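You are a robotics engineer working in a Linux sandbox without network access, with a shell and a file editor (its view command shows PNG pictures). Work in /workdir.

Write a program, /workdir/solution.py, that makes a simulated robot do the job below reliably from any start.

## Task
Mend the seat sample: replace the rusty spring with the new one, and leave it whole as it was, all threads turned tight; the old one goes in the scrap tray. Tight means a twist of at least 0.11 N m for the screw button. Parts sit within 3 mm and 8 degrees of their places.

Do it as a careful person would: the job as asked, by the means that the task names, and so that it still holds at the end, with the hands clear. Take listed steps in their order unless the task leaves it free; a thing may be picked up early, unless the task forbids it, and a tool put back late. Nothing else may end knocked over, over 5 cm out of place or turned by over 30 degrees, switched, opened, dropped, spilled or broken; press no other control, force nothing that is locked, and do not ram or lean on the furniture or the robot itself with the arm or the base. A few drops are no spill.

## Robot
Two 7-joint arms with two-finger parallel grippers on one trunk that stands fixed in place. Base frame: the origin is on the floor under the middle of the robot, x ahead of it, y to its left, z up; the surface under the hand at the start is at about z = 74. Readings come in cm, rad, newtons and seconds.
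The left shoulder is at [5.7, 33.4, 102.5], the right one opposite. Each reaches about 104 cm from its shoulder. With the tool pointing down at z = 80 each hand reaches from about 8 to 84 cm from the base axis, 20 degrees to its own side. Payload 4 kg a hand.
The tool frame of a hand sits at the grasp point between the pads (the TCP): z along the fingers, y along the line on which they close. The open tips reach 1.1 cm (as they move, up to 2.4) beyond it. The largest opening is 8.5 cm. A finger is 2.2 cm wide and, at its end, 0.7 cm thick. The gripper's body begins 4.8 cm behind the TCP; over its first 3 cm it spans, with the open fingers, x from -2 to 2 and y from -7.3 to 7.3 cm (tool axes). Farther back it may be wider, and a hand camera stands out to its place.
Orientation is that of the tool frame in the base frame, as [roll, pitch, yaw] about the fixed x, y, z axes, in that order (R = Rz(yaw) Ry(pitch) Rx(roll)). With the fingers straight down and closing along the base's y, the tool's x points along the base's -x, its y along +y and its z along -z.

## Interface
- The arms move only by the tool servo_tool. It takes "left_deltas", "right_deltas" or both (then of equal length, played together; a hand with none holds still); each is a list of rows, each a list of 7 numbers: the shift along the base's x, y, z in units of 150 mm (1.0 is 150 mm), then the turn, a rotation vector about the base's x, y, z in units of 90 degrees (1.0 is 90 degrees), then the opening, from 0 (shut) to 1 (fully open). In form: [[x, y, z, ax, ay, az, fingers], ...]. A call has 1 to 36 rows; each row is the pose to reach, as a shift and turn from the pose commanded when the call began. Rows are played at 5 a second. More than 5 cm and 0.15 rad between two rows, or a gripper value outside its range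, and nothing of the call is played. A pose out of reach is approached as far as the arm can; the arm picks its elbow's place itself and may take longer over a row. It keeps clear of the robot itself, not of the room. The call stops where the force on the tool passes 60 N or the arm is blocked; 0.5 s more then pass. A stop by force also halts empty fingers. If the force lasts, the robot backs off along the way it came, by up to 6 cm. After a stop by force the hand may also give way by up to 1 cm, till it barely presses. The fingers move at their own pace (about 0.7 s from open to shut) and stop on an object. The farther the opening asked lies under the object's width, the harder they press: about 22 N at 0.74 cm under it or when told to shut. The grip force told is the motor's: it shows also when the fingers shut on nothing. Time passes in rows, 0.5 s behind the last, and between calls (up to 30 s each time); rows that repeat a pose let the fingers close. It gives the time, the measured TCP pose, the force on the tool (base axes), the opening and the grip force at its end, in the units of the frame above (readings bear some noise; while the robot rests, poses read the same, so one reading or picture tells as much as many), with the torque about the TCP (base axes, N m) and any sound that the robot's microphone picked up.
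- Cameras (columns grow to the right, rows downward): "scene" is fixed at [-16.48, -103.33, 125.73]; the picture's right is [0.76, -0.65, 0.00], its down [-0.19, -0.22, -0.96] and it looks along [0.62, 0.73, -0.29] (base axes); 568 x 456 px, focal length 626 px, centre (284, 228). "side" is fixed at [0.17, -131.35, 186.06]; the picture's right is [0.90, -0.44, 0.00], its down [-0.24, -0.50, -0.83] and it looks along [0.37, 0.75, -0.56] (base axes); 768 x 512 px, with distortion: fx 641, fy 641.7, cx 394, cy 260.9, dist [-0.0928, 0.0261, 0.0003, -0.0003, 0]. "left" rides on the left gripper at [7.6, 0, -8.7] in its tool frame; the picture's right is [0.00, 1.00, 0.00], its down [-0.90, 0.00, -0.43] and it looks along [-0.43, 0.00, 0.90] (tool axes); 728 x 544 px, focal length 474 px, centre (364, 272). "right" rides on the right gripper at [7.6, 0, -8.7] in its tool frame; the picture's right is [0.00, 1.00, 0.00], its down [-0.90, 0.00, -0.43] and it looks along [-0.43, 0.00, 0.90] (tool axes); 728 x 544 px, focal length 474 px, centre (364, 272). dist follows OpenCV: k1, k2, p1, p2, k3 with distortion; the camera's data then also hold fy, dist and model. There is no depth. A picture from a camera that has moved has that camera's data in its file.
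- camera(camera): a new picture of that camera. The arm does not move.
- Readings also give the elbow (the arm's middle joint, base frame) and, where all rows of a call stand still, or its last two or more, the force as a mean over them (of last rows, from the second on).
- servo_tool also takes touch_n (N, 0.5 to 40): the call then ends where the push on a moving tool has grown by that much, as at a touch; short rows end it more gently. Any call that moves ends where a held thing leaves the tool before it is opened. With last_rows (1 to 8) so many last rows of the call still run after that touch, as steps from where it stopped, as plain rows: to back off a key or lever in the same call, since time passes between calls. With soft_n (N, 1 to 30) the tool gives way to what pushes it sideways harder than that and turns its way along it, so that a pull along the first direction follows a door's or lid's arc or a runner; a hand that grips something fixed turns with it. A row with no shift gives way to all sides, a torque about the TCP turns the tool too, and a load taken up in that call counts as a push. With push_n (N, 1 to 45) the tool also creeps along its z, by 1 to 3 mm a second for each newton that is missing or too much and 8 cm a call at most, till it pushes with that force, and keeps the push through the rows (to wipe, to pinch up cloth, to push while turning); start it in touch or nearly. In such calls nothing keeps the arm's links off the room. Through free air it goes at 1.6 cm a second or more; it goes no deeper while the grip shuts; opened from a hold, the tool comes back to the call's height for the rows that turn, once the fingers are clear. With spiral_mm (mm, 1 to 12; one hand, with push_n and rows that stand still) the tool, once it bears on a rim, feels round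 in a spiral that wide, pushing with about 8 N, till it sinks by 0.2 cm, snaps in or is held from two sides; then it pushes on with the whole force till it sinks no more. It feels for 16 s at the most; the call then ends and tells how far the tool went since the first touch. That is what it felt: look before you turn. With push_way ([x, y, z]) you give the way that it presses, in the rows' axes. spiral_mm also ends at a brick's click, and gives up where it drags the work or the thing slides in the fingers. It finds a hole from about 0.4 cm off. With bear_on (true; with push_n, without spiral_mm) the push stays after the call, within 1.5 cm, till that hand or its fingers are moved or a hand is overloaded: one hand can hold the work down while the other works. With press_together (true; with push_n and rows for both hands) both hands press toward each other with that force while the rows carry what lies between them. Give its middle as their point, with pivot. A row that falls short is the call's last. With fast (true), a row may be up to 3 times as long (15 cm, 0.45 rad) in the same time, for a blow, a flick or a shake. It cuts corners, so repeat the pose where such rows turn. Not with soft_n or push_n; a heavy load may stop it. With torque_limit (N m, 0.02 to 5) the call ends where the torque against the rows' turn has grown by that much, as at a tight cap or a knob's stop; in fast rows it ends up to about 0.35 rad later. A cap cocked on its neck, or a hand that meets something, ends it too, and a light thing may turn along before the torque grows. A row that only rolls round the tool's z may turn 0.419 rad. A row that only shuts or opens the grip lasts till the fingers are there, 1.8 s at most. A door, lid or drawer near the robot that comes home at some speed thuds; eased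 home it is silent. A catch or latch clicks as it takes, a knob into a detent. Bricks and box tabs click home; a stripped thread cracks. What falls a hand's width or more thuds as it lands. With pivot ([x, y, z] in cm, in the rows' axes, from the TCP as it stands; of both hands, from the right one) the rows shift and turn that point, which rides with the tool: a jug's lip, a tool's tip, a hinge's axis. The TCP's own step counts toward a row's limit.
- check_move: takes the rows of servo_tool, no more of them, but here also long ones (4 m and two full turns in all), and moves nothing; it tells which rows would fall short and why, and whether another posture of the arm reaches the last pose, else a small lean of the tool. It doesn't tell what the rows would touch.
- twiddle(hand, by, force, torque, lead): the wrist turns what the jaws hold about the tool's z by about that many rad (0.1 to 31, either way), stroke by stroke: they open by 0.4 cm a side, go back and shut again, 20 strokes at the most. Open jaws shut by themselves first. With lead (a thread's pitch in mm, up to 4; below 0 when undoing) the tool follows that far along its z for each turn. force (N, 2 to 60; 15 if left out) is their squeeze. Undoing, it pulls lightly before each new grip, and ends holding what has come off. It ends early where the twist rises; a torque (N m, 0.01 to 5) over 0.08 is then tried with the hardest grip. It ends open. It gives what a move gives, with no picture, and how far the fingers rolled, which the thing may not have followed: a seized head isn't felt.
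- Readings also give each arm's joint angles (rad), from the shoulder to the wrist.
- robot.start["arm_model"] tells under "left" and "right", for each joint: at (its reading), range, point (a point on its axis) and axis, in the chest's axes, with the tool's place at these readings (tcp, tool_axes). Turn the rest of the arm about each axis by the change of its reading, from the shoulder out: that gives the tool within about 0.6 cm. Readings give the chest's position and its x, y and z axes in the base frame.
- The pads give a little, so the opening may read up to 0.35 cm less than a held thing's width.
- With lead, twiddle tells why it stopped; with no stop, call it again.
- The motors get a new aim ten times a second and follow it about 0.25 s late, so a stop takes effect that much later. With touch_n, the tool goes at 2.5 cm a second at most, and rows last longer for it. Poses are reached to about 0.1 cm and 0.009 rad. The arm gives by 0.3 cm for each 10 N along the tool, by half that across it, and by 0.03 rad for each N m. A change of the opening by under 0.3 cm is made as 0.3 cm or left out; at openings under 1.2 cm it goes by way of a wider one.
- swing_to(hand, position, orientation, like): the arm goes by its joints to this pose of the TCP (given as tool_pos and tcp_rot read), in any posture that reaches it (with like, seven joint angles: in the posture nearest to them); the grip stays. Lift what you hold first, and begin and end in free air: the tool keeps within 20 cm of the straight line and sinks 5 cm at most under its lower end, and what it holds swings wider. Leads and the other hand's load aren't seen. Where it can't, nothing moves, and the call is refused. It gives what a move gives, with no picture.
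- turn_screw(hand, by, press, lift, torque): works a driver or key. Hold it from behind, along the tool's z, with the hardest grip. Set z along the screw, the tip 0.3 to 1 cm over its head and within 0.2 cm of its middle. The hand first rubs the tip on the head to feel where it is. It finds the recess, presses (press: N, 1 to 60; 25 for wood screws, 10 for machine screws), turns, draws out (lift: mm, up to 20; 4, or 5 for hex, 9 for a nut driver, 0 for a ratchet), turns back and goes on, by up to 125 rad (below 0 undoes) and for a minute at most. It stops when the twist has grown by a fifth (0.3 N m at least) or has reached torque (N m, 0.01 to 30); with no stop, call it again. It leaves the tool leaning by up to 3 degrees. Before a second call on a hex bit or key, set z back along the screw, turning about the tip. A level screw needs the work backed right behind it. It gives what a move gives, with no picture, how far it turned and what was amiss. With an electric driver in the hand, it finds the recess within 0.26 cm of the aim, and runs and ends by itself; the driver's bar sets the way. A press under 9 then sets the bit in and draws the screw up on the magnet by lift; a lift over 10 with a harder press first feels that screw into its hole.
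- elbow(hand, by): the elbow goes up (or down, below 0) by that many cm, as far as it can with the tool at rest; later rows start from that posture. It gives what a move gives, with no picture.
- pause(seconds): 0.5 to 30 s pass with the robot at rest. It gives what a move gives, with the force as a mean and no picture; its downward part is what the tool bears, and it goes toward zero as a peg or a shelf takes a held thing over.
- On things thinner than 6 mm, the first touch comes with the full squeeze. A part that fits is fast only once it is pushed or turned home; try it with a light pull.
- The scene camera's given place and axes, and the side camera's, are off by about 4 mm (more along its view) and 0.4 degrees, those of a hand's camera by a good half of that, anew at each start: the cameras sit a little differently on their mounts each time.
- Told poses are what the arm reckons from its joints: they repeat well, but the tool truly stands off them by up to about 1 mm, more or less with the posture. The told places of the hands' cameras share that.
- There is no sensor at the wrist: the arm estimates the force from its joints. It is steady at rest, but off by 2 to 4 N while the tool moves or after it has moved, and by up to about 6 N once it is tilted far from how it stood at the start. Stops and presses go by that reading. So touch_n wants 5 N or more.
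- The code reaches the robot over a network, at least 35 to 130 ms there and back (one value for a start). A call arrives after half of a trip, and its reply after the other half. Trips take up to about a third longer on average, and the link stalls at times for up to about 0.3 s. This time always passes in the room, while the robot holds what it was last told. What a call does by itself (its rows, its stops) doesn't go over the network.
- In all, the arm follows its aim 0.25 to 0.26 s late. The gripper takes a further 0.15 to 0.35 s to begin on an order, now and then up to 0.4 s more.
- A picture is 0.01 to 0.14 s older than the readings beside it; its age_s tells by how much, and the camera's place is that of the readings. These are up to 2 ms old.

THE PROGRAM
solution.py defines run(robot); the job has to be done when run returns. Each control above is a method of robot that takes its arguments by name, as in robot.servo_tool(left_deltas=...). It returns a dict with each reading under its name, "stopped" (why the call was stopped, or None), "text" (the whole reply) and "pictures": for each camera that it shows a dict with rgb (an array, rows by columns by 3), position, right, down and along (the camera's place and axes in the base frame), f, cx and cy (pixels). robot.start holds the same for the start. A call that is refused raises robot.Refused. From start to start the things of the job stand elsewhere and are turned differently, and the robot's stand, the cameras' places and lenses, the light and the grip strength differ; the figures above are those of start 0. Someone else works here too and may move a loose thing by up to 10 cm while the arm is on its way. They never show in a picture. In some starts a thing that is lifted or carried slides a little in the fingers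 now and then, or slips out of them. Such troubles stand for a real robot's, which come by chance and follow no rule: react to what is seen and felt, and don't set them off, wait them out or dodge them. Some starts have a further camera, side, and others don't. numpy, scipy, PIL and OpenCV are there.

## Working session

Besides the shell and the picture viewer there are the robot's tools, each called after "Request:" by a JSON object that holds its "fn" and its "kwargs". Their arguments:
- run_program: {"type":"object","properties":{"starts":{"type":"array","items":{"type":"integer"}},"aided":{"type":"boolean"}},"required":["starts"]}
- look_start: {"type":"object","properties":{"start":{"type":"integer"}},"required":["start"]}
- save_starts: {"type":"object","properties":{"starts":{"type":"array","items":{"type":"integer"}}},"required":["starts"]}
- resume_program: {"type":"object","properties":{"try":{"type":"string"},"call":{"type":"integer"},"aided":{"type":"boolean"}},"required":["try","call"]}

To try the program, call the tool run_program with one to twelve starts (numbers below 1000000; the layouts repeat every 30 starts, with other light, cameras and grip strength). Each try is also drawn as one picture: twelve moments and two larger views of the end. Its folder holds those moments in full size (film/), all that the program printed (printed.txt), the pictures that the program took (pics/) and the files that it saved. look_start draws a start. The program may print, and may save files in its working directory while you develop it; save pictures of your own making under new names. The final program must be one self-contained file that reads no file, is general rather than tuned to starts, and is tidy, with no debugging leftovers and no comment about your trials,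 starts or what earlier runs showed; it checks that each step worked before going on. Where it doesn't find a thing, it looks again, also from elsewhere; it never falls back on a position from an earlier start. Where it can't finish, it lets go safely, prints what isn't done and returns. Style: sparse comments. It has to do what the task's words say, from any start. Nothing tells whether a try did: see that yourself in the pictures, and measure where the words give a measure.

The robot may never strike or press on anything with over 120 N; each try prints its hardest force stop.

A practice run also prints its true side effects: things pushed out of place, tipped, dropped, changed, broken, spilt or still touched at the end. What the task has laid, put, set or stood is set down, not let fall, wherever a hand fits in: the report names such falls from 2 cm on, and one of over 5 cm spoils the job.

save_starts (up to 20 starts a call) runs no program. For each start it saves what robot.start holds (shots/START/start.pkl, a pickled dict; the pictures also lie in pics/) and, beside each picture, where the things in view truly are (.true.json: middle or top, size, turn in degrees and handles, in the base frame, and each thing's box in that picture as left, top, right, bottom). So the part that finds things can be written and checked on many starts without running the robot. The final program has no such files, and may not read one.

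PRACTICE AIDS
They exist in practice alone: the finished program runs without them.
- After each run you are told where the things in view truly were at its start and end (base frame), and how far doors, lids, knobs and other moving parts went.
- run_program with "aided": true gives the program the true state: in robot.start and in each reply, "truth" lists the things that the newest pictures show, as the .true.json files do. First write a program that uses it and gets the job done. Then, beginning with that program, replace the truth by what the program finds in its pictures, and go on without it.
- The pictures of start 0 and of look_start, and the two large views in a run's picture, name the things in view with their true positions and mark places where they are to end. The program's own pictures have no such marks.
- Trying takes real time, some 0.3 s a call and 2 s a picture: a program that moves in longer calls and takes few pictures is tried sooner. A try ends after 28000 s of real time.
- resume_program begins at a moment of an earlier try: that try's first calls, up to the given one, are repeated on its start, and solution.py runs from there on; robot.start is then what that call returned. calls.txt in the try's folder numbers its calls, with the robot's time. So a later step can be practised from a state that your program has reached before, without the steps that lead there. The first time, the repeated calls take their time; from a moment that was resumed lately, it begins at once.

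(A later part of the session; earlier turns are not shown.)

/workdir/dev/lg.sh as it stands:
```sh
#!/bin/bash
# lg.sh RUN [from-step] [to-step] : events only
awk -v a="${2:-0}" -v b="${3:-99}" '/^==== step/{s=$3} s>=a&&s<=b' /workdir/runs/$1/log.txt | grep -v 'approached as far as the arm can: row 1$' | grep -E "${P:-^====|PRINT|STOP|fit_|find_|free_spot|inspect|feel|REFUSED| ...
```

Request:
{"fn": "run_program", "kwargs": {"starts": [201,207,122,128,147,127,150,148,156,202,203,154], "aided": true}}

```text
start 201: the program ran to its end; ended at 3347 s after 1496 calls; force stops 0; side effects: none; picture: runs/039_start201/film.png
truly, at the start (base frame, cm): frame block middle [55.5, 21.3, 77.9], turned -90.0 degrees; frame block middle [55.5, -4.3, 77.9], turned -90.0 degrees; seat slat middle [55.5, 8.5, 80.1], turned -90.0 degrees; spring middle [55.5, 16.6, 83.2], turned -90.0 degrees; spring middle [45.2, 27.6, 77.0], turned 2.0 degrees; spring middle [55.5, 5.8, 83.2], turned -90.0 degrees; spring middle [55.5, 0.4, 83.2], turned -90.0 degrees; edge foam block middle [55.5, 21.3, 83.2], turned -90.0 degrees; edge foam block middle [55.5, -4.3, 83.2], turned -90.0 degrees; felt pad middle [55.5, 8.5, 86.8], turned -90.0 degrees; firm foam pad middle [55.5, 8.5, 88.3], turned -90.0 degrees; soft foam pad middle [55.5, 8.5, 90.0], turned -90.0 degrees; cover pad middle [55.5, 8.5, 91.7], turned -90.0 degrees; screw button middle [55.5, 21.3, 93.4], turned -90.0 degrees; screw button middle [55.5, -4.3, 93.4], turned -90.0 degrees; rusty spring middle [55.5, 11.2, 83.2], turned -90.0 degrees
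truly, at the end (base frame, cm): frame block middle [55.4, 21.3, 77.9], turned -90.0 degrees; frame block middle [55.5, -4.3, 77.9], turned -90.0 degrees; seat slat middle [55.4, 8.5, 80.1], turned -90.0 degrees; spring middle [55.4, 16.6, 83.2], turned -90.0 degrees; spring middle [45.2, 27.6, 77.0], turned 2.0 degrees; spring middle [55.5, 5.8, 83.2], turned -90.0 degrees; spring middle [55.5, 0.4, 83.2], turned -90.0 degrees; edge foam block middle [55.4, 21.3, 83.2], turned -90.0 degrees; edge foam block middle [55.5, -4.3, 83.2], turned -90.0 degrees; felt pad middle [76.5, 26.8, 79.8], turned -115.0 degrees; firm foam pad middle [76.5, 26.6, 78.3], turned 64.0 degrees; soft foam pad middle [76.5, 26.4, 76.6], turned 65.0 degrees; cover pad middle [75.6, 26.1, 74.9], turned -118.0 degrees; screw button middle [40.2, 16.9, 74.9], turned 45.0 degrees; screw button middle [56.0, -17.0, 74.9], turned -85.0 degrees; rusty spring middle [55.4, 11.2, 83.2], turned -90.0 degrees
Trying to take off the soft foam pad: the soft foam pad is not in the hand
Trying to take off the firm foam pad: the firm foam pad is not in the hand
Trying to take off the firm foam pad: the firm foam pad has got away
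Trying to take off the firm foam pad: the firm foam pad has got away
Trying to take off the firm foam pad: the firm foam pad has got away
Trying to take off the firm foam pad: the firm foam pad has got away
Trying to take off the firm foam pad: the firm foam pad has got away
Trying to take off the firm foam pad: the firm foam pad has got away
Trying to take off the felt pad: the felt pad is not in the hand

start 207: the program ran to its end; ended at 1453 s after 813 calls; force stops 0; side effects: none; picture: runs/039_start207/film.png
truly, at the start (base frame, cm): frame block middle [55.5, 26.3, 77.9], turned -90.0 degrees; frame block middle [55.5, 0.7, 77.9], turned -90.0 degrees; seat slat middle [55.5, 13.5, 80.1], turned -90.0 degrees; spring middle [55.5, 21.6, 83.2], turned -90.0 degrees; spring middle [54.4, 40.6, 77.0], turned 4.0 degrees; spring middle [55.5, 10.8, 83.2], turned -90.0 degrees; spring middle [55.5, 5.4, 83.2], turned -90.0 degrees; edge foam block middle [55.5, 26.3, 83.2], turned -90.0 degrees; edge foam block middle [55.5, 0.7, 83.2], turned -90.0 degrees; felt pad middle [55.5, 13.5, 86.8], turned -90.0 degrees; firm foam pad middle [55.5, 13.5, 88.3], turned -90.0 degrees; soft foam pad middle [55.5, 13.5, 90.0], turned -90.0 degrees; cover pad middle [55.5, 13.5, 91.7], turned -90.0 degrees; screw button middle [55.5, 26.3, 93.4], turned -90.0 degrees; screw button middle [55.5, 0.7, 93.4], turned -90.0 degrees; rusty spring middle [55.5, 16.2, 83.2], turned -90.0 degrees
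truly, at the end (base frame, cm): frame block middle [55.5, 26.3, 77.9], turned -90.0 degrees; frame block middle [55.5, 0.7, 77.9], turned -90.0 degrees; seat slat middle [55.5, 13.5, 80.1], turned -90.0 degrees; spring middle [55.5, 21.5, 83.2], turned -90.0 degrees; spring middle [54.4, 40.6, 77.0], turned 4.0 degrees; spring middle [55.5, 10.8, 83.2], turned -90.0 degrees; spring middle [55.5, 5.4, 83.2], turned -90.0 degrees; edge foam block middle [55.5, 26.3, 83.2], turned -90.0 degrees; edge foam block middle [55.5, 0.7, 83.2], turned -90.0 degrees; felt pad middle [41.2, 14.8, 79.8], turned -89.0 degrees; firm foam pad middle [41.2, 14.8, 78.3], turned -89.0 degrees; soft foam pad middle [41.3, 14.8, 76.6], turned -89.0 degrees; cover pad middle [43.0, 14.7, 74.9], turned -84.0 degrees; screw button middle [43.8, 39.2, 74.9], turned -31.0 degrees; screw button middle [69.0, 18.0, 74.9], turned -12.0 degrees; rusty spring middle [55.5, 16.2, 83.2], turned -90.0 degrees
Trying to take off the soft foam pad: the soft foam pad is not in the hand
Trying to take off the soft foam pad: the soft foam pad is not in the hand
Trying to take off the soft foam pad: the soft foam pad is not in the hand
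Trying to take off the soft foam pad: the soft foam pad is not in the hand
Trying to take off the firm foam pad: the firm foam pad is not in the hand
Trying to take off the firm foam pad: the left hand met something on its way
solution.py:1962: RuntimeWarning: invalid value encountered in arccos
  _trace(Job,'take_stock',lambda r,s,v,p,pose:f"{p.name} {pose(p.middle)} rel={s.sample.inverse()(pose(p.middle)).round()} tilt={np.degrees(np.arccos(pose.R[2,2])):.0f} h={np.degrees(pose.heading):.0f} awry={p.awry} fitted={p in s.fitted}")
Trying to take off the felt pad: the felt pad is not in the hand

start 122: the program ran to its end; ended at 4702 s after 1959 calls; force stops 0; side effects: scrap tray was pushed out of place; picture: runs/039_start122/film.png
truly, at the start (base frame, cm): frame block middle [55.5, 26.3, 77.9], turned -90.0 degrees; frame block middle [55.5, 0.7, 77.9], turned -90.0 degrees; seat slat middle [55.5, 13.5, 80.1], turned -90.0 degrees; spring middle [55.5, 21.6, 83.2], turned -90.0 degrees; spring middle [40.5, 35.1, 77.0], turned 51.0 degrees; spring middle [55.5, 10.8, 83.2], turned -90.0 degrees; spring middle [55.5, 5.4, 83.2], turned -90.0 degrees; edge foam block middle [55.5, 26.3, 83.2], turned -90.0 degrees; edge foam block middle [55.5, 0.7, 83.2], turned -90.0 degrees; felt pad middle [55.5, 13.5, 86.8], turned -90.0 degrees; firm foam pad middle [55.5, 13.5, 88.3], turned -90.0 degrees; soft foam pad middle [55.5, 13.5, 90.0], turned -90.0 degrees; cover pad middle [55.5, 13.5, 91.7], turned -90.0 degrees; screw button middle [55.5, 26.3, 93.4], turned -90.0 degrees; screw button middle [55.5, 0.7, 93.4], turned -90.0 degrees; rusty spring middle [55.5, 16.2, 83.2], turned -90.0 degrees
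truly, at the end (base frame, cm): frame block middle [55.5, 26.3, 77.9], turned -90.0 degrees; frame block middle [55.5, 0.7, 77.9], turned -90.0 degrees; seat slat middle [55.5, 13.5, 80.1], turned -90.0 degrees; spring middle [55.5, 21.6, 83.2], turned -90.0 degrees; spring middle [39.4, 41.8, 76.5], turned 13.0 degrees; spring middle [55.5, 10.8, 83.2], turned -90.0 degrees; spring middle [55.5, 5.4, 83.2], turned -90.0 degrees; edge foam block middle [55.5, 26.3, 83.2], turned -90.0 degrees; edge foam block middle [55.5, 0.7, 83.2], turned -90.0 degrees; felt pad middle [55.5, 13.5, 86.8], turned -90.0 degrees; firm foam pad middle [47.0, 15.3, 76.2], turned -89.0 degrees; soft foam pad middle [41.1, 4.7, 76.6], turned -86.0 degrees; cover pad middle [43.3, 6.8, 74.9], turned -89.0 degrees; screw button middle [54.9, 39.1, 74.9], turned -98.0 degrees; screw button middle [56.0, -12.0, 74.9], turned 49.0 degrees; rusty spring middle [55.5, 16.2, 83.2], turned -90.0 degrees
Trying to take off the cover pad: the cover pad is not in the hand
Trying to take off the soft foam pad: the soft foam pad is not in the hand
Trying to take off the soft foam pad: the soft foam pad is not in the hand
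Trying to take off the soft foam pad: the soft foam pad is not in the hand
Trying to take off the soft foam pad: the soft foam pad has got away
Trying to take off the soft foam pad: the soft foam pad has got away
Trying to take off the firm foam pad: the firm foam pad sticks on the rods and slips in the fingers
Trying to take off the firm foam pad: the firm foam pad is not in the hand
Trying to take off the firm foam pad: the firm foam pad has got away
Trying to take off the firm foam pad: the firm foam pad has got away
Trying to take off the firm foam pad: the firm foam pad has got away
Trying to take off the firm foam pad: the firm foam pad has got away
Trying to take off the firm foam pad: the firm foam pad has got away
Trying to take off the firm foam pad: the firm foam pad has got away
GAVE UP take off the firm foam pad

start 128: the program ran to its end; ended at 1062 s after 602 calls; force stops 0; side effects: none; picture: runs/039_start128/film.png
truly, at the start (base frame, cm): frame block middle [55.5, 26.3, 77.9], turned -90.0 degrees; frame block middle [55.5, 0.7, 77.9], turned -90.0 degrees; seat slat middle [55.5, 13.5, 80.1], turned -90.0 degrees; spring middle [55.5, 21.6, 83.2], turned -90.0 degrees; spring middle [43.5, 40.0, 77.0], turned 77.0 degrees; spring middle [55.5, 10.8, 83.2], turned -90.0 degrees; spring middle [55.5, 5.4, 83.2], turned -90.0 degrees; edge foam block middle [55.5, 26.3, 83.2], turned -90.0 degrees; edge foam block middle [55.5, 0.7, 83.2], turned -90.0 degrees; felt pad middle [55.5, 13.5, 86.8], turned -90.0 degrees; firm foam pad middle [55.5, 13.5, 88.3], turned -90.0 degrees; soft foam pad middle [55.5, 13.5, 90.0], turned -90.0 degrees; cover pad middle [55.5, 13.5, 91.7], turned -90.0 degrees; screw button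 middle [55.5, 26.3, 93.4], turned -90.0 degrees; screw button middle [55.5, 0.7, 93.4], turned -90.0 degrees; rusty spring middle [55.5, 16.2, 83.2], turned -90.0 degrees
truly, at the end (base frame, cm): frame block middle [55.5, 26.3, 77.9], turned -90.0 degrees; frame block middle [55.5, 0.7, 77.9], turned -90.0 degrees; seat slat middle [55.5, 13.5, 80.1], turned -90.0 degrees; spring middle [55.5, 21.6, 83.2], turned -90.0 degrees; spring middle [43.5, 40.0, 77.0], turned 77.0 degrees; spring middle [55.5, 10.8, 83.2], turned -90.0 degrees; spring middle [55.5, 5.4, 83.2], turned -90.0 degrees; edge foam block middle [55.5, 26.3, 83.2], turned -90.0 degrees; edge foam block middle [55.5, 0.7, 83.2], turned -90.0 degrees; felt pad middle [41.8, 13.3, 79.8], turned -90.0 degrees; firm foam pad middle [41.8, 13.3, 78.3], turned -90.0 degrees; soft foam pad middle [41.8, 13.2, 76.6], turned -89.0 degrees; cover pad middle [42.0, 13.2, 74.9], turned -90.0 degrees; screw button middle [52.9, 39.1, 74.9], turned -6.0 degrees; screw button middle [70.2, 16.1, 74.9], turned -9.0 degrees; rusty spring middle [55.5, 16.2, 83.2], turned -90.0 degrees
Trying to take off the soft foam pad: the soft foam pad is not in the hand
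Trying to take off the firm foam pad: the firm foam pad is not in the hand
Trying to take off the felt pad: the felt pad is not in the hand
Trying to take off the felt pad: the felt pad is not in the hand

start 147: the program ran to its end; ended at 2348 s after 1093 calls; force stops 0; side effects: none; picture: runs/039_start147/film.png
truly, at the start (base frame, cm): frame block middle [55.5, 26.3, 77.9], turned -90.0 degrees; frame block middle [55.5, 0.7, 77.9], turned -90.0 degrees; seat slat middle [55.5, 13.5, 80.1], turned -90.0 degrees; spring middle [55.5, 21.6, 83.2], turned -90.0 degrees; spring middle [54.4, 40.6, 77.0], turned 4.0 degrees; spring middle [55.5, 10.8, 83.2], turned -90.0 degrees; spring middle [55.5, 5.4, 83.2], turned -90.0 degrees; edge foam block middle [55.5, 26.3, 83.2], turned -90.0 degrees; edge foam block middle [55.5, 0.7, 83.2], turned -90.0 degrees; felt pad middle [55.5, 13.5, 86.8], turned -90.0 degrees; firm foam pad middle [55.5, 13.5, 88.3], turned -90.0 degrees; soft foam pad middle [55.5, 13.5, 90.0], turned -90.0 degrees; cover pad middle [55.5, 13.5, 91.7], turned -90.0 degrees; screw button middle [55.5, 26.3, 93.4], turned -90.0 degrees; screw button middle [55.5, 0.7, 93.4], turned -90.0 degrees; rusty spring middle [55.5, 16.2, 83.2], turned -90.0 degrees
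truly, at the end (base frame, cm): frame block middle [55.5, 26.3, 77.9], turned -90.0 degrees; frame block middle [55.5, 0.7, 77.9], turned -90.0 degrees; seat slat middle [55.5, 13.5, 80.1], turned -90.0 degrees; spring middle [55.5, 21.6, 83.2], turned -90.0 degrees; spring middle [54.4, 40.7, 77.0], turned 2.0 degrees; spring middle [55.5, 10.8, 83.2], turned -90.0 degrees; spring middle [55.5, 5.4, 83.2], turned -90.0 degrees; edge foam block middle [55.5, 26.3, 83.2], turned -90.0 degrees; edge foam block middle [55.5, 0.7, 83.2], turned -90.0 degrees; felt pad middle [55.5, 13.5, 86.8], turned -90.0 degrees; firm foam pad middle [55.5, 13.5, 88.3], turned -90.0 degrees; soft foam pad middle [41.8, 14.0, 76.6], turned -91.0 degrees; cover pad middle [41.9, 25.9, 74.9], turned -83.0 degrees; screw button middle [68.0, 32.0, 74.9], turned -32.0 degrees; screw button middle [57.1, -15.0, 74.9], turned -43.0 degrees; rusty spring middle [55.5, 16.2, 83.2], turned -90.0 degrees
Trying to take off the cover pad: the cover pad is not in the hand
Trying to take off the soft foam pad: the soft foam pad is not in the hand
Trying to take off the soft foam pad: the left hand met something on its way
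Trying to take off the soft foam pad: the left hand met something on its way
Trying to take off the soft foam pad: the soft foam pad is not in the hand
Trying to take off the soft foam pad: the soft foam pad is not in the hand
Trying to take off the soft foam pad: the soft foam pad has got away
Trying to take off the soft foam pad: the soft foam pad has got away
Trying to take off the soft foam pad: the soft foam pad has got away
GAVE UP take off the soft foam pad

start 127: the program ran to its end; ended at 1013 s after 493 calls; force stops 0; side effects: none; picture: runs/039_start127/film.png
truly, at the start (base frame, cm): frame block middle [55.5, 31.3, 77.9], turned -90.0 degrees; frame block middle [55.5, 5.7, 77.9], turned -90.0 degrees; seat slat middle [55.5, 18.5, 80.1], turned -90.0 degrees; spring middle [55.5, 26.6, 83.2], turned -90.0 degrees; spring middle [57.6, 46.0, 77.0], turned 149.0 degrees; spring middle [55.5, 15.8, 83.2], turned -90.0 degrees; spring middle [55.5, 10.4, 83.2], turned -90.0 degrees; edge foam block middle [55.5, 31.3, 83.2], turned -90.0 degrees; edge foam block middle [55.5, 5.7, 83.2], turned -90.0 degrees; felt pad middle [55.5, 18.5, 86.8], turned -90.0 degrees; firm foam pad middle [55.5, 18.5, 88.3], turned -90.0 degrees; soft foam pad middle [55.5, 18.5, 90.0], turned -90.0 degrees; cover pad middle [55.5, 18.5, 91.7], turned -90.0 degrees; screw button middle [55.5, 31.3, 93.4], turned -90.0 degrees; screw button middle [55.5, 5.7, 93.4], turned -90.0 degrees; rusty spring middle [55.5, 21.2, 83.2], turned -90.0 degrees
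truly, at the end (base frame, cm): frame block middle [55.5, 31.3, 77.9], turned -90.0 degrees; frame block middle [55.5, 5.7, 77.9], turned -90.0 degrees; seat slat middle [55.5, 18.5, 80.1], turned -90.0 degrees; spring middle [55.5, 26.6, 83.2], turned -90.0 degrees; spring middle [57.6, 46.0, 77.0], turned 149.0 degrees; spring middle [55.5, 15.8, 83.2], turned -90.0 degrees; spring middle [55.5, 10.4, 83.2], turned -90.0 degrees; edge foam block middle [55.5, 31.3, 83.2], turned -90.0 degrees; edge foam block middle [55.5, 5.7, 83.2], turned -90.0 degrees; felt pad middle [55.5, 18.5, 86.8], turned -90.0 degrees; firm foam pad middle [55.5, 18.5, 88.3], turned -90.0 degrees; soft foam pad middle [46.6, 31.8, 75.8], turned -88.0 degrees; cover pad middle [41.7, 31.6, 74.9], turned -88.0 degrees; screw button middle [46.8, 48.9, 74.9], turned -9.0 degrees; screw button middle [57.0, -9.9, 74.9], turned -14.0 degrees; rusty spring middle [55.5, 21.2, 83.2], turned -90.0 degrees
Trying to take off the soft foam pad: the soft foam pad is not in the hand
Trying to take off the soft foam pad: the left hand met something on its way
Trying to take off the soft foam pad: the left hand met something on its way
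Trying to take off the soft foam pad: the left hand met something on its way
Trying to take off the soft foam pad: the left hand met something on its way
Trying to take off the soft foam pad: the left hand met something on its way
Trying to take off the soft foam pad: the left hand met something on its way
Trying to take off the soft foam pad: the left hand met something on its way
GAVE UP take off the soft foam pad

start 150: the program ran to its end; ended at 1357 s after 741 calls; force stops 0; side effects: none; picture: runs/039_start150/film.png
truly, at the start (base frame, cm): frame block middle [60.5, 21.3, 77.9], turned -90.0 degrees; frame block middle [60.5, -4.3, 77.9], turned -90.0 degrees; seat slat middle [60.5, 8.5, 80.1], turned -90.0 degrees; spring middle [60.5, 16.6, 83.2], turned -90.0 degrees; spring middle [58.0, 32.7, 77.0], turned 35.0 degrees; spring middle [60.5, 5.8, 83.2], turned -90.0 degrees; spring middle [60.5, 0.4, 83.2], turned -90.0 degrees; edge foam block middle [60.5, 21.3, 83.2], turned -90.0 degrees; edge foam block middle [60.5, -4.3, 83.2], turned -90.0 degrees; felt pad middle [60.5, 8.5, 86.8], turned -90.0 degrees; firm foam pad middle [60.5, 8.5, 88.3], turned -90.0 degrees; soft foam pad middle [60.5, 8.5, 90.0], turned -90.0 degrees; cover pad middle [60.5, 8.5, 91.7], turned -90.0 degrees; screw button middle [60.5, 21.3, 93.4], turned -90.0 degrees; screw button middle [60.5, -4.3, 93.4], turned -90.0 degrees; rusty spring middle [60.5, 11.2, 83.2], turned -90.0 degrees
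truly, at the end (base frame, cm): frame block middle [60.5, 21.3, 77.9], turned -90.0 degrees; frame block middle [60.5, -4.3, 77.9], turned -90.0 degrees; seat slat middle [60.5, 8.5, 80.1], turned -90.0 degrees; spring middle [60.5, 16.6, 83.2], turned -90.0 degrees; spring middle [58.0, 32.7, 77.0], turned 35.0 degrees; spring middle [60.5, 5.8, 83.2], turned -90.0 degrees; spring middle [60.5, 0.4, 83.2], turned -90.0 degrees; edge foam block middle [60.5, 21.3, 83.2], turned -90.0 degrees; edge foam block middle [60.5, -4.3, 83.2], turned -90.0 degrees; felt pad middle [46.6, 9.1, 79.8], turned -89.0 degrees; firm foam pad middle [46.5, 9.0, 78.3], turned -88.0 degrees; soft foam pad middle [46.5, 8.9, 76.6], turned -88.0 degrees; cover pad middle [46.6, 8.9, 74.9], turned -88.0 degrees; screw button middle [61.0, -16.9, 74.9], turned -44.0 degrees; rusty spring middle [60.5, 11.2, 83.2], turned -90.0 degrees; scrap tray top [48.3, -19.2, 74.4], turned -92.0 degrees
Trying to take off the cover pad: the cover pad is not in the hand
Trying to take off the soft foam pad: the soft foam pad is not in the hand
Trying to take off the firm foam pad: the firm foam pad is not in the hand
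Trying to take off the felt pad: the felt pad is not in the hand

start 148: the program ran to its end; ended at 3614 s after 1446 calls; force stops 0; side effects: scrap tray was pushed out of place; picture: runs/039_start148/film.png
truly, at the start (base frame, cm): frame block middle [60.5, 31.3, 77.9], turned -90.0 degrees; frame block middle [60.5, 5.7, 77.9], turned -90.0 degrees; seat slat middle [60.5, 18.5, 80.1], turned -90.0 degrees; spring middle [60.5, 26.6, 83.2], turned -90.0 degrees; spring middle [52.0, 41.1, 77.0], turned -50.0 degrees; spring middle [60.5, 15.8, 83.2], turned -90.0 degrees; spring middle [60.5, 10.4, 83.2], turned -90.0 degrees; edge foam block middle [60.5, 31.3, 83.2], turned -90.0 degrees; edge foam block middle [60.5, 5.7, 83.2], turned -90.0 degrees; felt pad middle [60.5, 18.5, 86.8], turned -90.0 degrees; firm foam pad middle [60.5, 18.5, 88.3], turned -90.0 degrees; soft foam pad middle [60.5, 18.5, 90.0], turned -90.0 degrees; cover pad middle [60.5, 18.5, 91.7], turned -90.0 degrees; screw button middle [60.5, 31.3, 93.4], turned -90.0 degrees; screw button middle [60.5, 5.7, 93.4], turned -90.0 degrees; rusty spring middle [60.5, 21.2, 83.2], turned -90.0 degrees
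truly, at the end (base frame, cm): frame block middle [60.5, 31.3, 77.9], turned -90.0 degrees; frame block middle [60.5, 5.7, 77.9], turned -90.0 degrees; seat slat middle [60.5, 18.5, 80.1], turned -90.0 degrees; spring middle [60.5, 26.6, 83.2], turned -90.0 degrees; spring middle [52.0, 41.1, 77.0], turned -50.0 degrees; spring middle [60.5, 15.8, 83.2], turned -90.0 degrees; spring middle [60.5, 10.4, 83.2], turned -90.0 degrees; edge foam block middle [60.5, 31.3, 83.2], turned -90.0 degrees; edge foam block middle [60.5, 5.7, 83.2], turned -90.0 degrees; felt pad middle [60.5, 18.5, 86.8], turned -90.0 degrees; firm foam pad middle [51.3, 16.8, 74.9], turned -87.0 degrees; soft foam pad middle [45.6, 17.9, 76.6], turned -87.0 degrees; cover pad middle [45.7, 17.9, 74.9], turned -87.0 degrees; screw button middle [44.9, 48.0, 74.9], turned -11.0 degrees; screw button middle [60.9, -7.0, 74.9], turned 42.0 degrees; rusty spring middle [60.5, 21.2, 83.2], turned -90.0 degrees
Trying to take off the soft foam pad: the soft foam pad is not in the hand
Trying to take off the firm foam pad: the firm foam pad is not in the hand
Trying to take off the firm foam pad: the firm foam pad has got away
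Trying to take off the firm foam pad: the firm foam pad has got away
Trying to take off the firm foam pad: the firm foam pad has got away
Trying to take off the firm foam pad: the firm foam pad has got away
Trying to take off the firm foam pad: the firm foam pad has got away
Trying to take off the firm foam pad: the firm foam pad has got away
Trying to take off the firm foam pad: the firm foam pad has got away
GAVE UP take off the firm foam pad

start 156: the program ran to its end; ended at 1245 s after 693 calls; force stops 0; side effects: none; picture: runs/039_start156/film.png
truly, at the start (base frame, cm): frame block middle [65.5, 31.3, 77.9], turned -90.0 degrees; frame block middle [65.5, 5.7, 77.9], turned -90.0 degrees; seat slat middle [65.5, 18.5, 80.1], turned -90.0 degrees; spring middle [65.5, 26.6, 83.2], turned -90.0 degrees; spring middle [76.0, 30.4, 77.0], turned 16.0 degrees; spring middle [65.5, 15.8, 83.2], turned -90.0 degrees; spring middle [65.5, 10.4, 83.2], turned -90.0 degrees; edge foam block middle [65.5, 31.3, 83.2], turned -90.0 degrees; edge foam block middle [65.5, 5.7, 83.2], turned -90.0 degrees; felt pad middle [65.5, 18.5, 86.8], turned -90.0 degrees; firm foam pad middle [65.5, 18.5, 88.3], turned -90.0 degrees; soft foam pad middle [65.5, 18.5, 90.0], turned -90.0 degrees; cover pad middle [65.5, 18.5, 91.7], turned -90.0 degrees; screw button middle [65.5, 31.3, 93.4], turned -90.0 degrees; screw button middle [65.5, 5.7, 93.4], turned -90.0 degrees; rusty spring middle [65.5, 21.2, 83.2], turned -90.0 degrees
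truly, at the end (base frame, cm): frame block middle [65.5, 31.3, 77.9], turned -90.0 degrees; frame block middle [65.5, 5.7, 77.9], turned -90.0 degrees; seat slat middle [65.5, 18.5, 80.1], turned -90.0 degrees; spring middle [65.5, 26.6, 83.2], turned -90.0 degrees; spring middle [76.0, 30.4, 77.0], turned 16.0 degrees; spring middle [65.5, 15.8, 83.2], turned -90.0 degrees; spring middle [65.5, 10.4, 83.2], turned -90.0 degrees; edge foam block middle [65.5, 31.3, 83.2], turned -90.0 degrees; edge foam block middle [65.5, 5.8, 83.2], turned -90.0 degrees; felt pad middle [50.2, 19.0, 79.8], turned -94.0 degrees; firm foam pad middle [50.0, 19.0, 78.3], turned -94.0 degrees; soft foam pad middle [50.0, 19.0, 76.6], turned -94.0 degrees; cover pad middle [51.1, 19.0, 74.9], turned -92.0 degrees; screw button middle [48.9, 49.1, 74.9], turned -9.0 degrees; screw button middle [50.0, 41.0, 74.9], turned -20.0 degrees; rusty spring middle [65.5, 21.2, 83.2], turned -90.0 degrees
Trying to take off the soft foam pad: the soft foam pad is not in the hand
Trying to take off the firm foam pad: the firm foam pad is not in the hand
Trying to take off the felt pad: the felt pad is not in the hand

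start 202: the program ran to its end; ended at 2017 s after 935 calls; force stops 0; side effects: scrap tray was pushed out of place; seat felt is still touched; picture: runs/039_start202/film.png
truly, at the start (base frame, cm): frame block middle [60.5, 26.3, 77.9], turned -90.0 degrees; frame block middle [60.5, 0.7, 77.9], turned -90.0 degrees; seat slat middle [60.5, 13.5, 80.1], turned -90.0 degrees; spring middle [60.5, 21.6, 83.2], turned -90.0 degrees; spring middle [47.4, 21.3, 77.0], turned 26.0 degrees; spring middle [60.5, 10.8, 83.2], turned -90.0 degrees; spring middle [60.5, 5.4, 83.2], turned -90.0 degrees; edge foam block middle [60.5, 26.3, 83.2], turned -90.0 degrees; edge foam block middle [60.5, 0.7, 83.2], turned -90.0 degrees; felt pad middle [60.5, 13.5, 86.8], turned -90.0 degrees; firm foam pad middle [60.5, 13.5, 88.3], turned -90.0 degrees; soft foam pad middle [60.5, 13.5, 90.0], turned -90.0 degrees; cover pad middle [60.5, 13.5, 91.7], turned -90.0 degrees; screw button middle [60.5, 26.3, 93.4], turned -90.0 degrees; screw button middle [60.5, 0.7, 93.4], turned -90.0 degrees; rusty spring middle [60.5, 16.2, 83.2], turned -90.0 degrees
truly, at the end (base frame, cm): frame block middle [60.5, 26.3, 77.9], turned -90.0 degrees; frame block middle [60.5, 0.7, 77.9], turned -90.0 degrees; seat slat middle [60.5, 13.5, 80.1], turned -90.0 degrees; spring middle [60.5, 21.6, 83.2], turned -90.0 degrees; spring middle [46.0, 21.0, 77.0], turned 15.0 degrees; spring middle [60.5, 10.8, 83.2], turned -90.0 degrees; spring middle [60.5, 5.4, 83.2], turned -90.0 degrees; edge foam block middle [60.5, 26.3, 83.2], turned -90.0 degrees; edge foam block middle [60.5, 0.7, 83.2], turned -90.0 degrees; felt pad middle [38.4, -47.4, 108.5],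 turned -90.0 degrees; firm foam pad middle [57.1, 39.3, 78.3], turned -180.0 degrees; soft foam pad middle [57.0, 39.0, 76.6], turned -180.0 degrees; cover pad middle [57.1, 39.0, 74.9], turned -180.0 degrees; screw button middle [46.0, 11.1, 74.9], turned -37.0 degrees; screw button middle [47.0, 1.1, 74.9], turned -14.0 degrees; rusty spring middle [60.5, 16.2, 83.2], turned -90.0 degrees
Trying to take off the soft foam pad: the soft foam pad is not in the hand
Trying to take off the firm foam pad: the firm foam pad is not in the hand
Trying to take off the firm foam pad: the firm foam pad has got away
Trying to take off the firm foam pad: the firm foam pad has got away
Trying to take off the felt pad: the felt pad is not in the hand
Trying to take off the felt pad: there is no room to put the felt pad down
Trying to take off the felt pad: there is no room to put the felt pad down
Trying to take off the felt pad: there is no room to put the felt pad down
Trying to take off the felt pad: there is no room to put the felt pad down
Trying to take off the felt pad: there is no room to put the felt pad down
Trying to take off the felt pad: there is no room to put the felt pad down
Trying to take off the felt pad: there is no room to put the felt pad down
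GAVE UP take off the felt pad
Withdrawing: there is no room to put the felt pad down

start 203: the program ran to its end; ended at 2226 s after 1268 calls; force stops 0; side effects: none; picture: runs/039_start203/film.png
truly, at the start (base frame, cm): frame block middle [60.5, 21.3, 77.9], turned -90.0 degrees; frame block middle [60.5, -4.3, 77.9], turned -90.0 degrees; seat slat middle [60.5, 8.5, 80.1], turned -90.0 degrees; spring middle [60.5, 16.6, 83.2], turned -90.0 degrees; spring middle [57.8, 35.0, 77.0], turned 144.0 degrees; spring middle [60.5, 5.8, 83.2], turned -90.0 degrees; spring middle [60.5, 0.4, 83.2], turned -90.0 degrees; edge foam block middle [60.5, 21.3, 83.2], turned -90.0 degrees; edge foam block middle [60.5, -4.3, 83.2], turned -90.0 degrees; felt pad middle [60.5, 8.5, 86.8], turned -90.0 degrees; firm foam pad middle [60.5, 8.5, 88.3], turned -90.0 degrees; soft foam pad middle [60.5, 8.5, 90.0], turned -90.0 degrees; cover pad middle [60.5, 8.5, 91.7], turned -90.0 degrees; screw button middle [60.5, 21.3, 93.4], turned -90.0 degrees; screw button middle [60.5, -4.3, 93.4], turned -90.0 degrees; rusty spring middle [60.5, 11.2, 83.2], turned -90.0 degrees
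truly, at the end (base frame, cm): frame block middle [60.4, 21.3, 77.9], turned -90.0 degrees; frame block middle [60.4, -4.3, 77.9], turned -90.0 degrees; seat slat middle [60.4, 8.5, 80.1], turned -90.0 degrees; spring middle [60.3, 16.6, 83.2], turned -90.0 degrees; spring middle [62.3, 31.8, 77.0], turned 144.0 degrees; spring middle [60.3, 5.8, 83.2], turned -90.0 degrees; spring middle [60.4, 0.4, 83.2], turned -90.0 degrees; edge foam block middle [60.4, 21.3, 83.2], turned -90.0 degrees; edge foam block middle [60.4, -4.2, 83.2], turned -89.0 degrees; felt pad middle [45.8, 10.4, 79.8], turned -87.0 degrees; firm foam pad middle [45.9, 10.6, 78.3], turned -87.0 degrees; soft foam pad middle [46.0, 10.6, 76.6], turned -87.0 degrees; cover pad middle [46.0, 10.6, 74.9], turned -87.0 degrees; screw button middle [73.8, 28.4, 74.9], turned -30.0 degrees; screw button middle [61.0, -23.0, 74.9], turned -44.0 degrees; rusty spring middle [60.3, 11.2, 83.2], turned -90.0 degrees
Trying to take off the cover pad: the cover pad is not in the hand
solution.py:1962: RuntimeWarning: invalid value encountered in arccos
  _trace(Job,'take_stock',lambda r,s,v,p,pose:f"{p.name} {pose(p.middle)} rel={s.sample.inverse()(pose(p.middle)).round()} tilt={np.degrees(np.arccos(pose.R[2,2])):.0f} h={np.degrees(pose.heading):.0f} awry={p.awry} fitted={p in s.fitted}")
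Trying to take off the soft foam pad: the soft foam pad is not in the hand
Trying to take off the soft foam pad: the soft foam pad has got away
Trying to take off the firm foam pad: the firm foam pad is not in the hand
Trying to take off the firm foam pad: the firm foam pad is not in the hand
Trying to take off the firm foam pad: the firm foam pad is not in the hand
Trying to take off the firm foam pad: the firm foam pad is not in the hand
Trying to take off the firm foam pad: the firm foam pad is not in the hand
Trying to take off the firm foam pad: the firm foam pad is not in the hand
Trying to take off the firm foam pad: the firm foam pad is not in the hand
Trying to take off the felt pad: the felt pad sticks on the rods and slips in the fingers
Trying to take off the felt pad: the felt pad sticks on the rods and slips in the fingers
Trying to take off the felt pad: the felt pad is not in the hand

start 154: the program ran to its end; ended at 1135 s after 665 calls; force stops 0; side effects: none; picture: runs/039_start154/film.png
truly, at the start (base frame, cm): frame block middle [60.5, 21.3, 77.9], turned -90.0 degrees; frame block middle [60.5, -4.3, 77.9], turned -90.0 degrees; seat slat middle [60.5, 8.5, 80.1], turned -90.0 degrees; spring middle [60.5, 16.6, 83.2], turned -90.0 degrees; spring middle [53.8, 34.9, 77.0], turned -165.0 degrees; spring middle [60.5, 5.8, 83.2], turned -90.0 degrees; spring middle [60.5, 0.4, 83.2], turned -90.0 degrees; edge foam block middle [60.5, 21.3, 83.2], turned -90.0 degrees; edge foam block middle [60.5, -4.3, 83.2], turned -90.0 degrees; felt pad middle [60.5, 8.5, 86.8], turned -90.0 degrees; firm foam pad middle [60.5, 8.5, 88.3], turned -90.0 degrees; soft foam pad middle [60.5, 8.5, 90.0], turned -90.0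 degrees; cover pad middle [60.5, 8.5, 91.7], turned -90.0 degrees; screw button middle [60.5, 21.3, 93.4], turned -90.0 degrees; screw button middle [60.5, -4.3, 93.4], turned -90.0 degrees; rusty spring middle [60.5, 11.2, 83.2], turned -90.0 degrees
truly, at the end (base frame, cm): frame block middle [60.5, 21.3, 77.9], turned -90.0 degrees; frame block middle [60.5, -4.3, 77.9], turned -90.0 degrees; seat slat middle [60.5, 8.5, 80.1], turned -90.0 degrees; spring middle [60.5, 16.6, 83.2], turned -90.0 degrees; spring middle [53.8, 34.9, 77.0], turned -165.0 degrees; spring middle [60.5, 5.8, 83.2], turned -90.0 degrees; spring middle [60.5, 0.4, 83.2], turned -90.0 degrees; edge foam block middle [60.5, 21.3, 83.2], turned -90.0 degrees; edge foam block middle [60.5, -4.3, 83.2], turned -90.0 degrees; felt pad middle [47.0, 8.9, 79.8], turned -91.0 degrees; firm foam pad middle [47.0, 9.0, 78.3], turned -90.0 degrees; soft foam pad middle [47.0, 9.0, 76.6], turned -90.0 degrees; cover pad middle [47.0, 9.1, 74.9], turned -90.0 degrees; screw button middle [61.0, -18.0, 74.9], turned -47.0 degrees; rusty spring middle [60.5, 11.2, 83.2], turned -90.0 degrees; scrap tray top [48.5, -18.5, 74.4], turned -90.0 degrees
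Trying to take off the soft foam pad: the soft foam pad is not in the hand
Trying to take off the firm foam pad: the firm foam pad is not in the hand
Trying to take off the felt pad: the felt pad is not in the hand
Trying to take off the felt pad: the felt pad is not in the hand
```

```bash
cd /workdir; python3 dev/elb.py 039 | head -8 | sed 's/np.float64//g' | cut -c1-150; grep -c "leant on" runs/039_*/log.txt | tr '\n' ' '; echo; P='PRINT|take_stock|best_grip.*lean|STOP' W=175 bash dev/lg.sh 039_start127 4 4 | grep -v "touch_n': [56]}" | awk '!s[$0]++' | head -14;  echo; P='PRINT|take_stock|STOP' W=175 bash dev/lg.sh 039_start148 5 5 | grep -v "touch_n': [56]}" | head -14
```

```text
(55.5, 8.5) closest [(37.5, (0.0), '039_start201', '189'), (37.5, (-0.0), '039_start201', '188')] n>34: 15
(55.5, 13.5) closest [(38.5, (-3.9), '039_start207', '135'), (38.5, (-3.9), '039_start128', '137')] n>34: 31
(55.5, 18.5) closest [(34.5, (-4.2), '039_start127', '146'), (34.5, (-4.2), '039_start127', '134')] n>34: 2
(60.5, 8.5) closest [(36.5, (-3.3), '039_start203', '197'), (36.5, (-3.3), '039_start203', '183')] n>34: 18
(60.5, 13.5) closest [(35.5, (-3.8), '039_start202', '136'), (34.5, (-3.5), '039_start202', '184')] n>34: 3
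(60.5, 18.5) closest [(32.5, (-4.0), '039_start148', '182'), (32.5, (-4.0), '039_start148', '158')] n>34: 0
(65.5, 18.5) closest [(28.5, (-1.1), '039_start156', '139'), (28.5, (-3.5), '039_start156', '125')] n>34: 0
((55.5, 8.5), -4.0) 7 [ 3.  -3.1 43.  -0.3] max el 46.0
runs/039_start122/log.txt:6 runs/039_start127/log.txt:0 runs/039_start128/log.txt:6 runs/039_start147/log.txt:7 runs/039_start148/log.txt:0 runs/039_start150/log.txt:0 runs/039_start154/log.txt:0 runs/039_start156/log.txt:0 runs/039_start201/log.txt:8 runs/039_start202/log.txt:0 runs/039_start203/log.txt:0 runs/039_start207/log.txt:8 
PRINT DROP soft foam pad -5.8
PRINT Trying to take off the soft foam pad: the soft foam pad is not in the hand
     take_stock soft foam pad [48.91 16.71 76.46] rel=[-2.  7.  3.] tilt=90 h=89 awry=True fitted=False
     best_grip soft foam pad left [13.3   1.13  0.8 ] lean=0.00 h=1.5
     best_grip soft foam pad left [11.    1.13  0.8 ] lean=0.00 h=1.5
     best_grip soft foam pad left [-13.3    1.13   0.8 ] lean=0.00 h=1.5
     best_grip soft foam pad left [-11.     1.13   0.8 ] lean=0.00 h=1.5
PRINT DRAG left 8.4 [47.4  2.8 81.4] [ 0.49  0.25 -0.84] [-0. -6.  0.]
     take_stock soft foam pad [45.99 17.81 76.14] rel=[-1. 10.  2.] tilt=30 h=90 awry=True fitted=False
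     best_grip soft foam pad left [13.3   0.23  1.19] lean=0.00 h=1.6
     best_grip soft foam pad left [11.    0.23  1.19] lean=0.00 h=1.6
PRINT DRAG left 10.7 [44.9 31.1 80.2] [ 0.  0. -1.] [0. 9. 0.]
     take_stock soft foam pad [47.15 26.53 75.49] rel=[8. 8. 2.] tilt=22 h=90 awry=True fitted=False
     best_grip soft foam pad left [13.3   0.23  1.37] lean=0.00 h=1.6

PRINT DROP firm foam pad -7.6
PRINT Trying to take off the firm foam pad: the firm foam pad is not in the hand
     take_stock firm foam pad [52.45 18.26 76.16] rel=[-0.  8.  2.] tilt=32 h=90 awry=True fitted=False
PRINT DRAG left 6.4 [51.9  5.  79.6] [ 0.25  0.   -0.97] [  0. -12.   0.]
     take_stock firm foam pad [52.19 16.46 74.9 ] rel=[-2.  8.  1.] tilt=0 h=90 awry=True fitted=False
PRINT DRAG left 0.7 [51.6 29.8 78.2] [ 0.25  0.   -0.97] [-0.  6.  0.]
     take_stock firm foam pad [52.3  21.47 74.88] rel=[3. 8. 1.] tilt=0 h=90 awry=True fitted=False
PRINT DRAG left 3.1 [51.7  8.2 78.2] [ 0.25  0.   -0.97] [ 0. -6.  0.]
     take_stock firm foam pad [52.11 16.89 74.8 ] rel=[-2.  8.  1.] tilt=0 h=91 awry=True fitted=False
PRINT DRAG left -0.0 [51.4 30.2 78.2] [ 0.25  0.   -0.97] [-0.  6.  0.]
     take_stock firm foam pad [52.12 22.27 74.91] rel=[4. 8. 1.] tilt=0 h=91 awry=True fitted=False
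PRINT DRAG left 4.5 [51.7  9.  78.2] [ 0.25  0.   -0.97] [ 0. -6.  0.]
     take_stock firm foam pad [52.1  17.86 74.83] rel=[-1.  8.  1.] tilt=0 h=91 awry=True fitted=False
PRINT DRAG left -1.0 [51.7  4.6 78.2] [ 0.25  0.   -0.97] [ 0. -9.  0.]
```

```bash
cd /workdir; for r in 122:5 147:4 202:6 201:5 203:5; do echo "== $r"; P='PRINT|take_stock' W=130 bash dev/lg.sh 039_start${r%:*} ${r#*:} ${r#*:} | sed 's/ fitted=False//; s/ awry=True//; s/     take_stock [a-z ]*pad/ts/; s/PRINT //; s/Trying to [a-z ]*: the [a-z]* [a-z]* *p*a*d*/!/' | head -16; done
```

```text
== 122:5
! sticks on the rods and slips in the fingers
DROP firm foam pad -8.6
! is not in the hand
ts [47.71 13.89 76.79] rel=[0. 8. 3.] tilt=55 h=90
DRAG left 9.6 [46.6 27.2 81.4] [ 0.25  0.   -0.97] [-0. 12.  0.]
ts [47.54 14.64 76.66] rel=[1. 8. 3.] tilt=49 h=90
DRAG left 9.8 [46.3 27.9 81.1] [ 0.25  0.   -0.97] [-0. 12.  0.]
ts [47.48 14.86 76.71] rel=[1. 8. 3.] tilt=47 h=90
DRAG left 10.3 [46.1 28.2 81.1] [ 0.25  0.   -0.97] [-0. 12.  0.]
ts [47.4  14.93 76.48] rel=[1. 8. 3.] tilt=42 h=90
DRAG left 6.4 [45.4  1.6 80.6] [ 0.48  0.   -0.88] [  0. -12.   0.]
ts [47.2  14.34 76.4 ] rel=[1. 8. 2.] tilt=30 h=90
DRAG left 7.8 [46.1 27.6 80.5] [ 0.  0. -1.] [-0. 12.  0.]
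ts [47.05 14.42 76.66] rel=[1. 8. 3.] tilt=40 h=89
DRAG left 5.4 [46.7 27.7 80.2] [ 0.25 -0.   -0.97] [0. 6. 0.]
ts [47.26 14.55 76.36] rel=[1. 8. 2.] tilt=33 h=90
== 147:4
DROP soft foam pad -5.9
! is not in the hand
ts [45.93 13.51 76.01] rel=[ 0. 10.  2.] tilt=32 h=89
DRAG left 10.5 [46.1 26.8 79.4] [ 0.  0. -1.] [0. 6. 0.]
ts [46.44 15.14 75.91] rel=[2. 9. 2.] tilt=28 h=93
DRAG left 10.4 [44.6 28.4 79.9] [ 0.  0. -1.] [-0.  6.  0.]
ts [46.7  20.46 75.95] rel=[7. 9. 2.] tilt=24 h=92
!met something on its way
ts [46.68 20.44 75.87] rel=[7. 9. 2.] tilt=22 h=92
DRAG left 15.0 [46.3 33.7 79.2] [ 0.  0. -1.] [-0.  6.  0.]
ts [46.35 23.06 76.19] rel=[10.  9.  2.] tilt=17 h=88
!met something on its way
ts [46.34 23.03 76.04] rel=[10.  9.  2.] tilt=16 h=88
DRAG left 14.9 [46.8 36.3 78.8] [ 0.  0. -1.] [0. 6. 0.]
ts [47.05 23.8  75.91] rel=[10.  8.  2.] tilt=16 h=90
! is not in the hand
== 202:6
DROP felt pad -6.1
!is not in the hand
ts [53.51 12.24 75.97] rel=[-1.  7.  2.] tilt=31 h=90
Trying to take off the felt pad: there is no room to put the felt pad down
Trying to take off the felt pad: there is no room to put the felt pad down
Trying to take off the felt pad: there is no room to put the felt pad down
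Trying to take off the felt pad: there is no room to put the felt pad down
Trying to take off the felt pad: there is no room to put the felt pad down
Trying to take off the felt pad: there is no room to put the felt pad down
Trying to take off the felt pad: there is no room to put the felt pad down
GAVE UP take off the felt pad
Withdrawing: there is no room to put the felt pad down
== 201:5
DROP firm foam pad 7.7
! is not in the hand
ts [63.41  9.56 77.82] rel=[ 1. -8.  4.] tilt=19 h=90
DRAG left 12.1 [65.4 22.9 81.6] [-0.25  0.   -0.97] [0. 6. 0.]
ts [63.86 10.06 76.24] rel=[ 1. -8.  2.] tilt=23 h=90
DRAG left 12.2 [65.7 23.4 79.8] [-0.25 -0.   -0.97] [-0.  6.  0.]
ts [63.96 10.49 75.48] rel=[ 2. -8.  2.] tilt=35 h=90
DRAG left 12.3 [65.5 23.8 80.4] [-0.25 -0.   -0.97] [-0.  6.  0.]
ts [63.94 10.8  76.09] rel=[ 2. -8.  2.] tilt=28 h=90
DRAG left 12.4 [65.7 24.1 80.1] [-0.25 -0.   -0.97] [-0.  6.  0.]
ts [63.85 11.38 75.76] rel=[ 3. -8.  2.] tilt=26 h=90
DRAG left 12.6 [64.4 25.4 79.2] [-0.25 -0.29 -0.93] [-0.  6.  0.]
ts [63.86 11.45 75.85] rel=[ 3. -8.  2.] tilt=26 h=90
DRAG left 12.6 [64.4 25.5 79.2] [-0.25 -0.29 -0.93] [-0.  6.  0.]
ts [63.86 11.53 75.86] rel=[ 3. -8.  2.] tilt=26 h=90
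DRAG left 12.6 [64.4 25.5 79.2] [-0.25 -0.29 -0.93] [-0.  6.  0.]
== 203:5
DROP firm foam pad 6.9
! is not in the hand
ts [71.37  8.76 77.02] rel=[  0. -11.   3.] tilt=56 h=90
! is not in the hand
ts [71.15  8.83 76.6 ] rel=[  0. -11.   3.] tilt=49 h=90
! is not in the hand
ts [71.33  8.57 75.94] rel=[  0. -11.   2.] tilt=48 h=89
! is not in the hand
ts [71.31  8.61 76.53] rel=[  0. -11.   3.] tilt=50 h=89
! is not in the hand
ts [71.41  8.45 76.82] rel=[ -0. -11.   3.] tilt=52 h=89
! is not in the hand
ts [71.48  8.63 76.96] rel=[  0. -11.   3.] tilt=51 h=88
! is not in the hand
ts [71.55  8.38 76.58] rel=[ -0. -11.   3.] tilt=47 h=87
ts [46.49 10.65 78.17] rel=[ 2. 14.  4.] tilt=0 h=93
```

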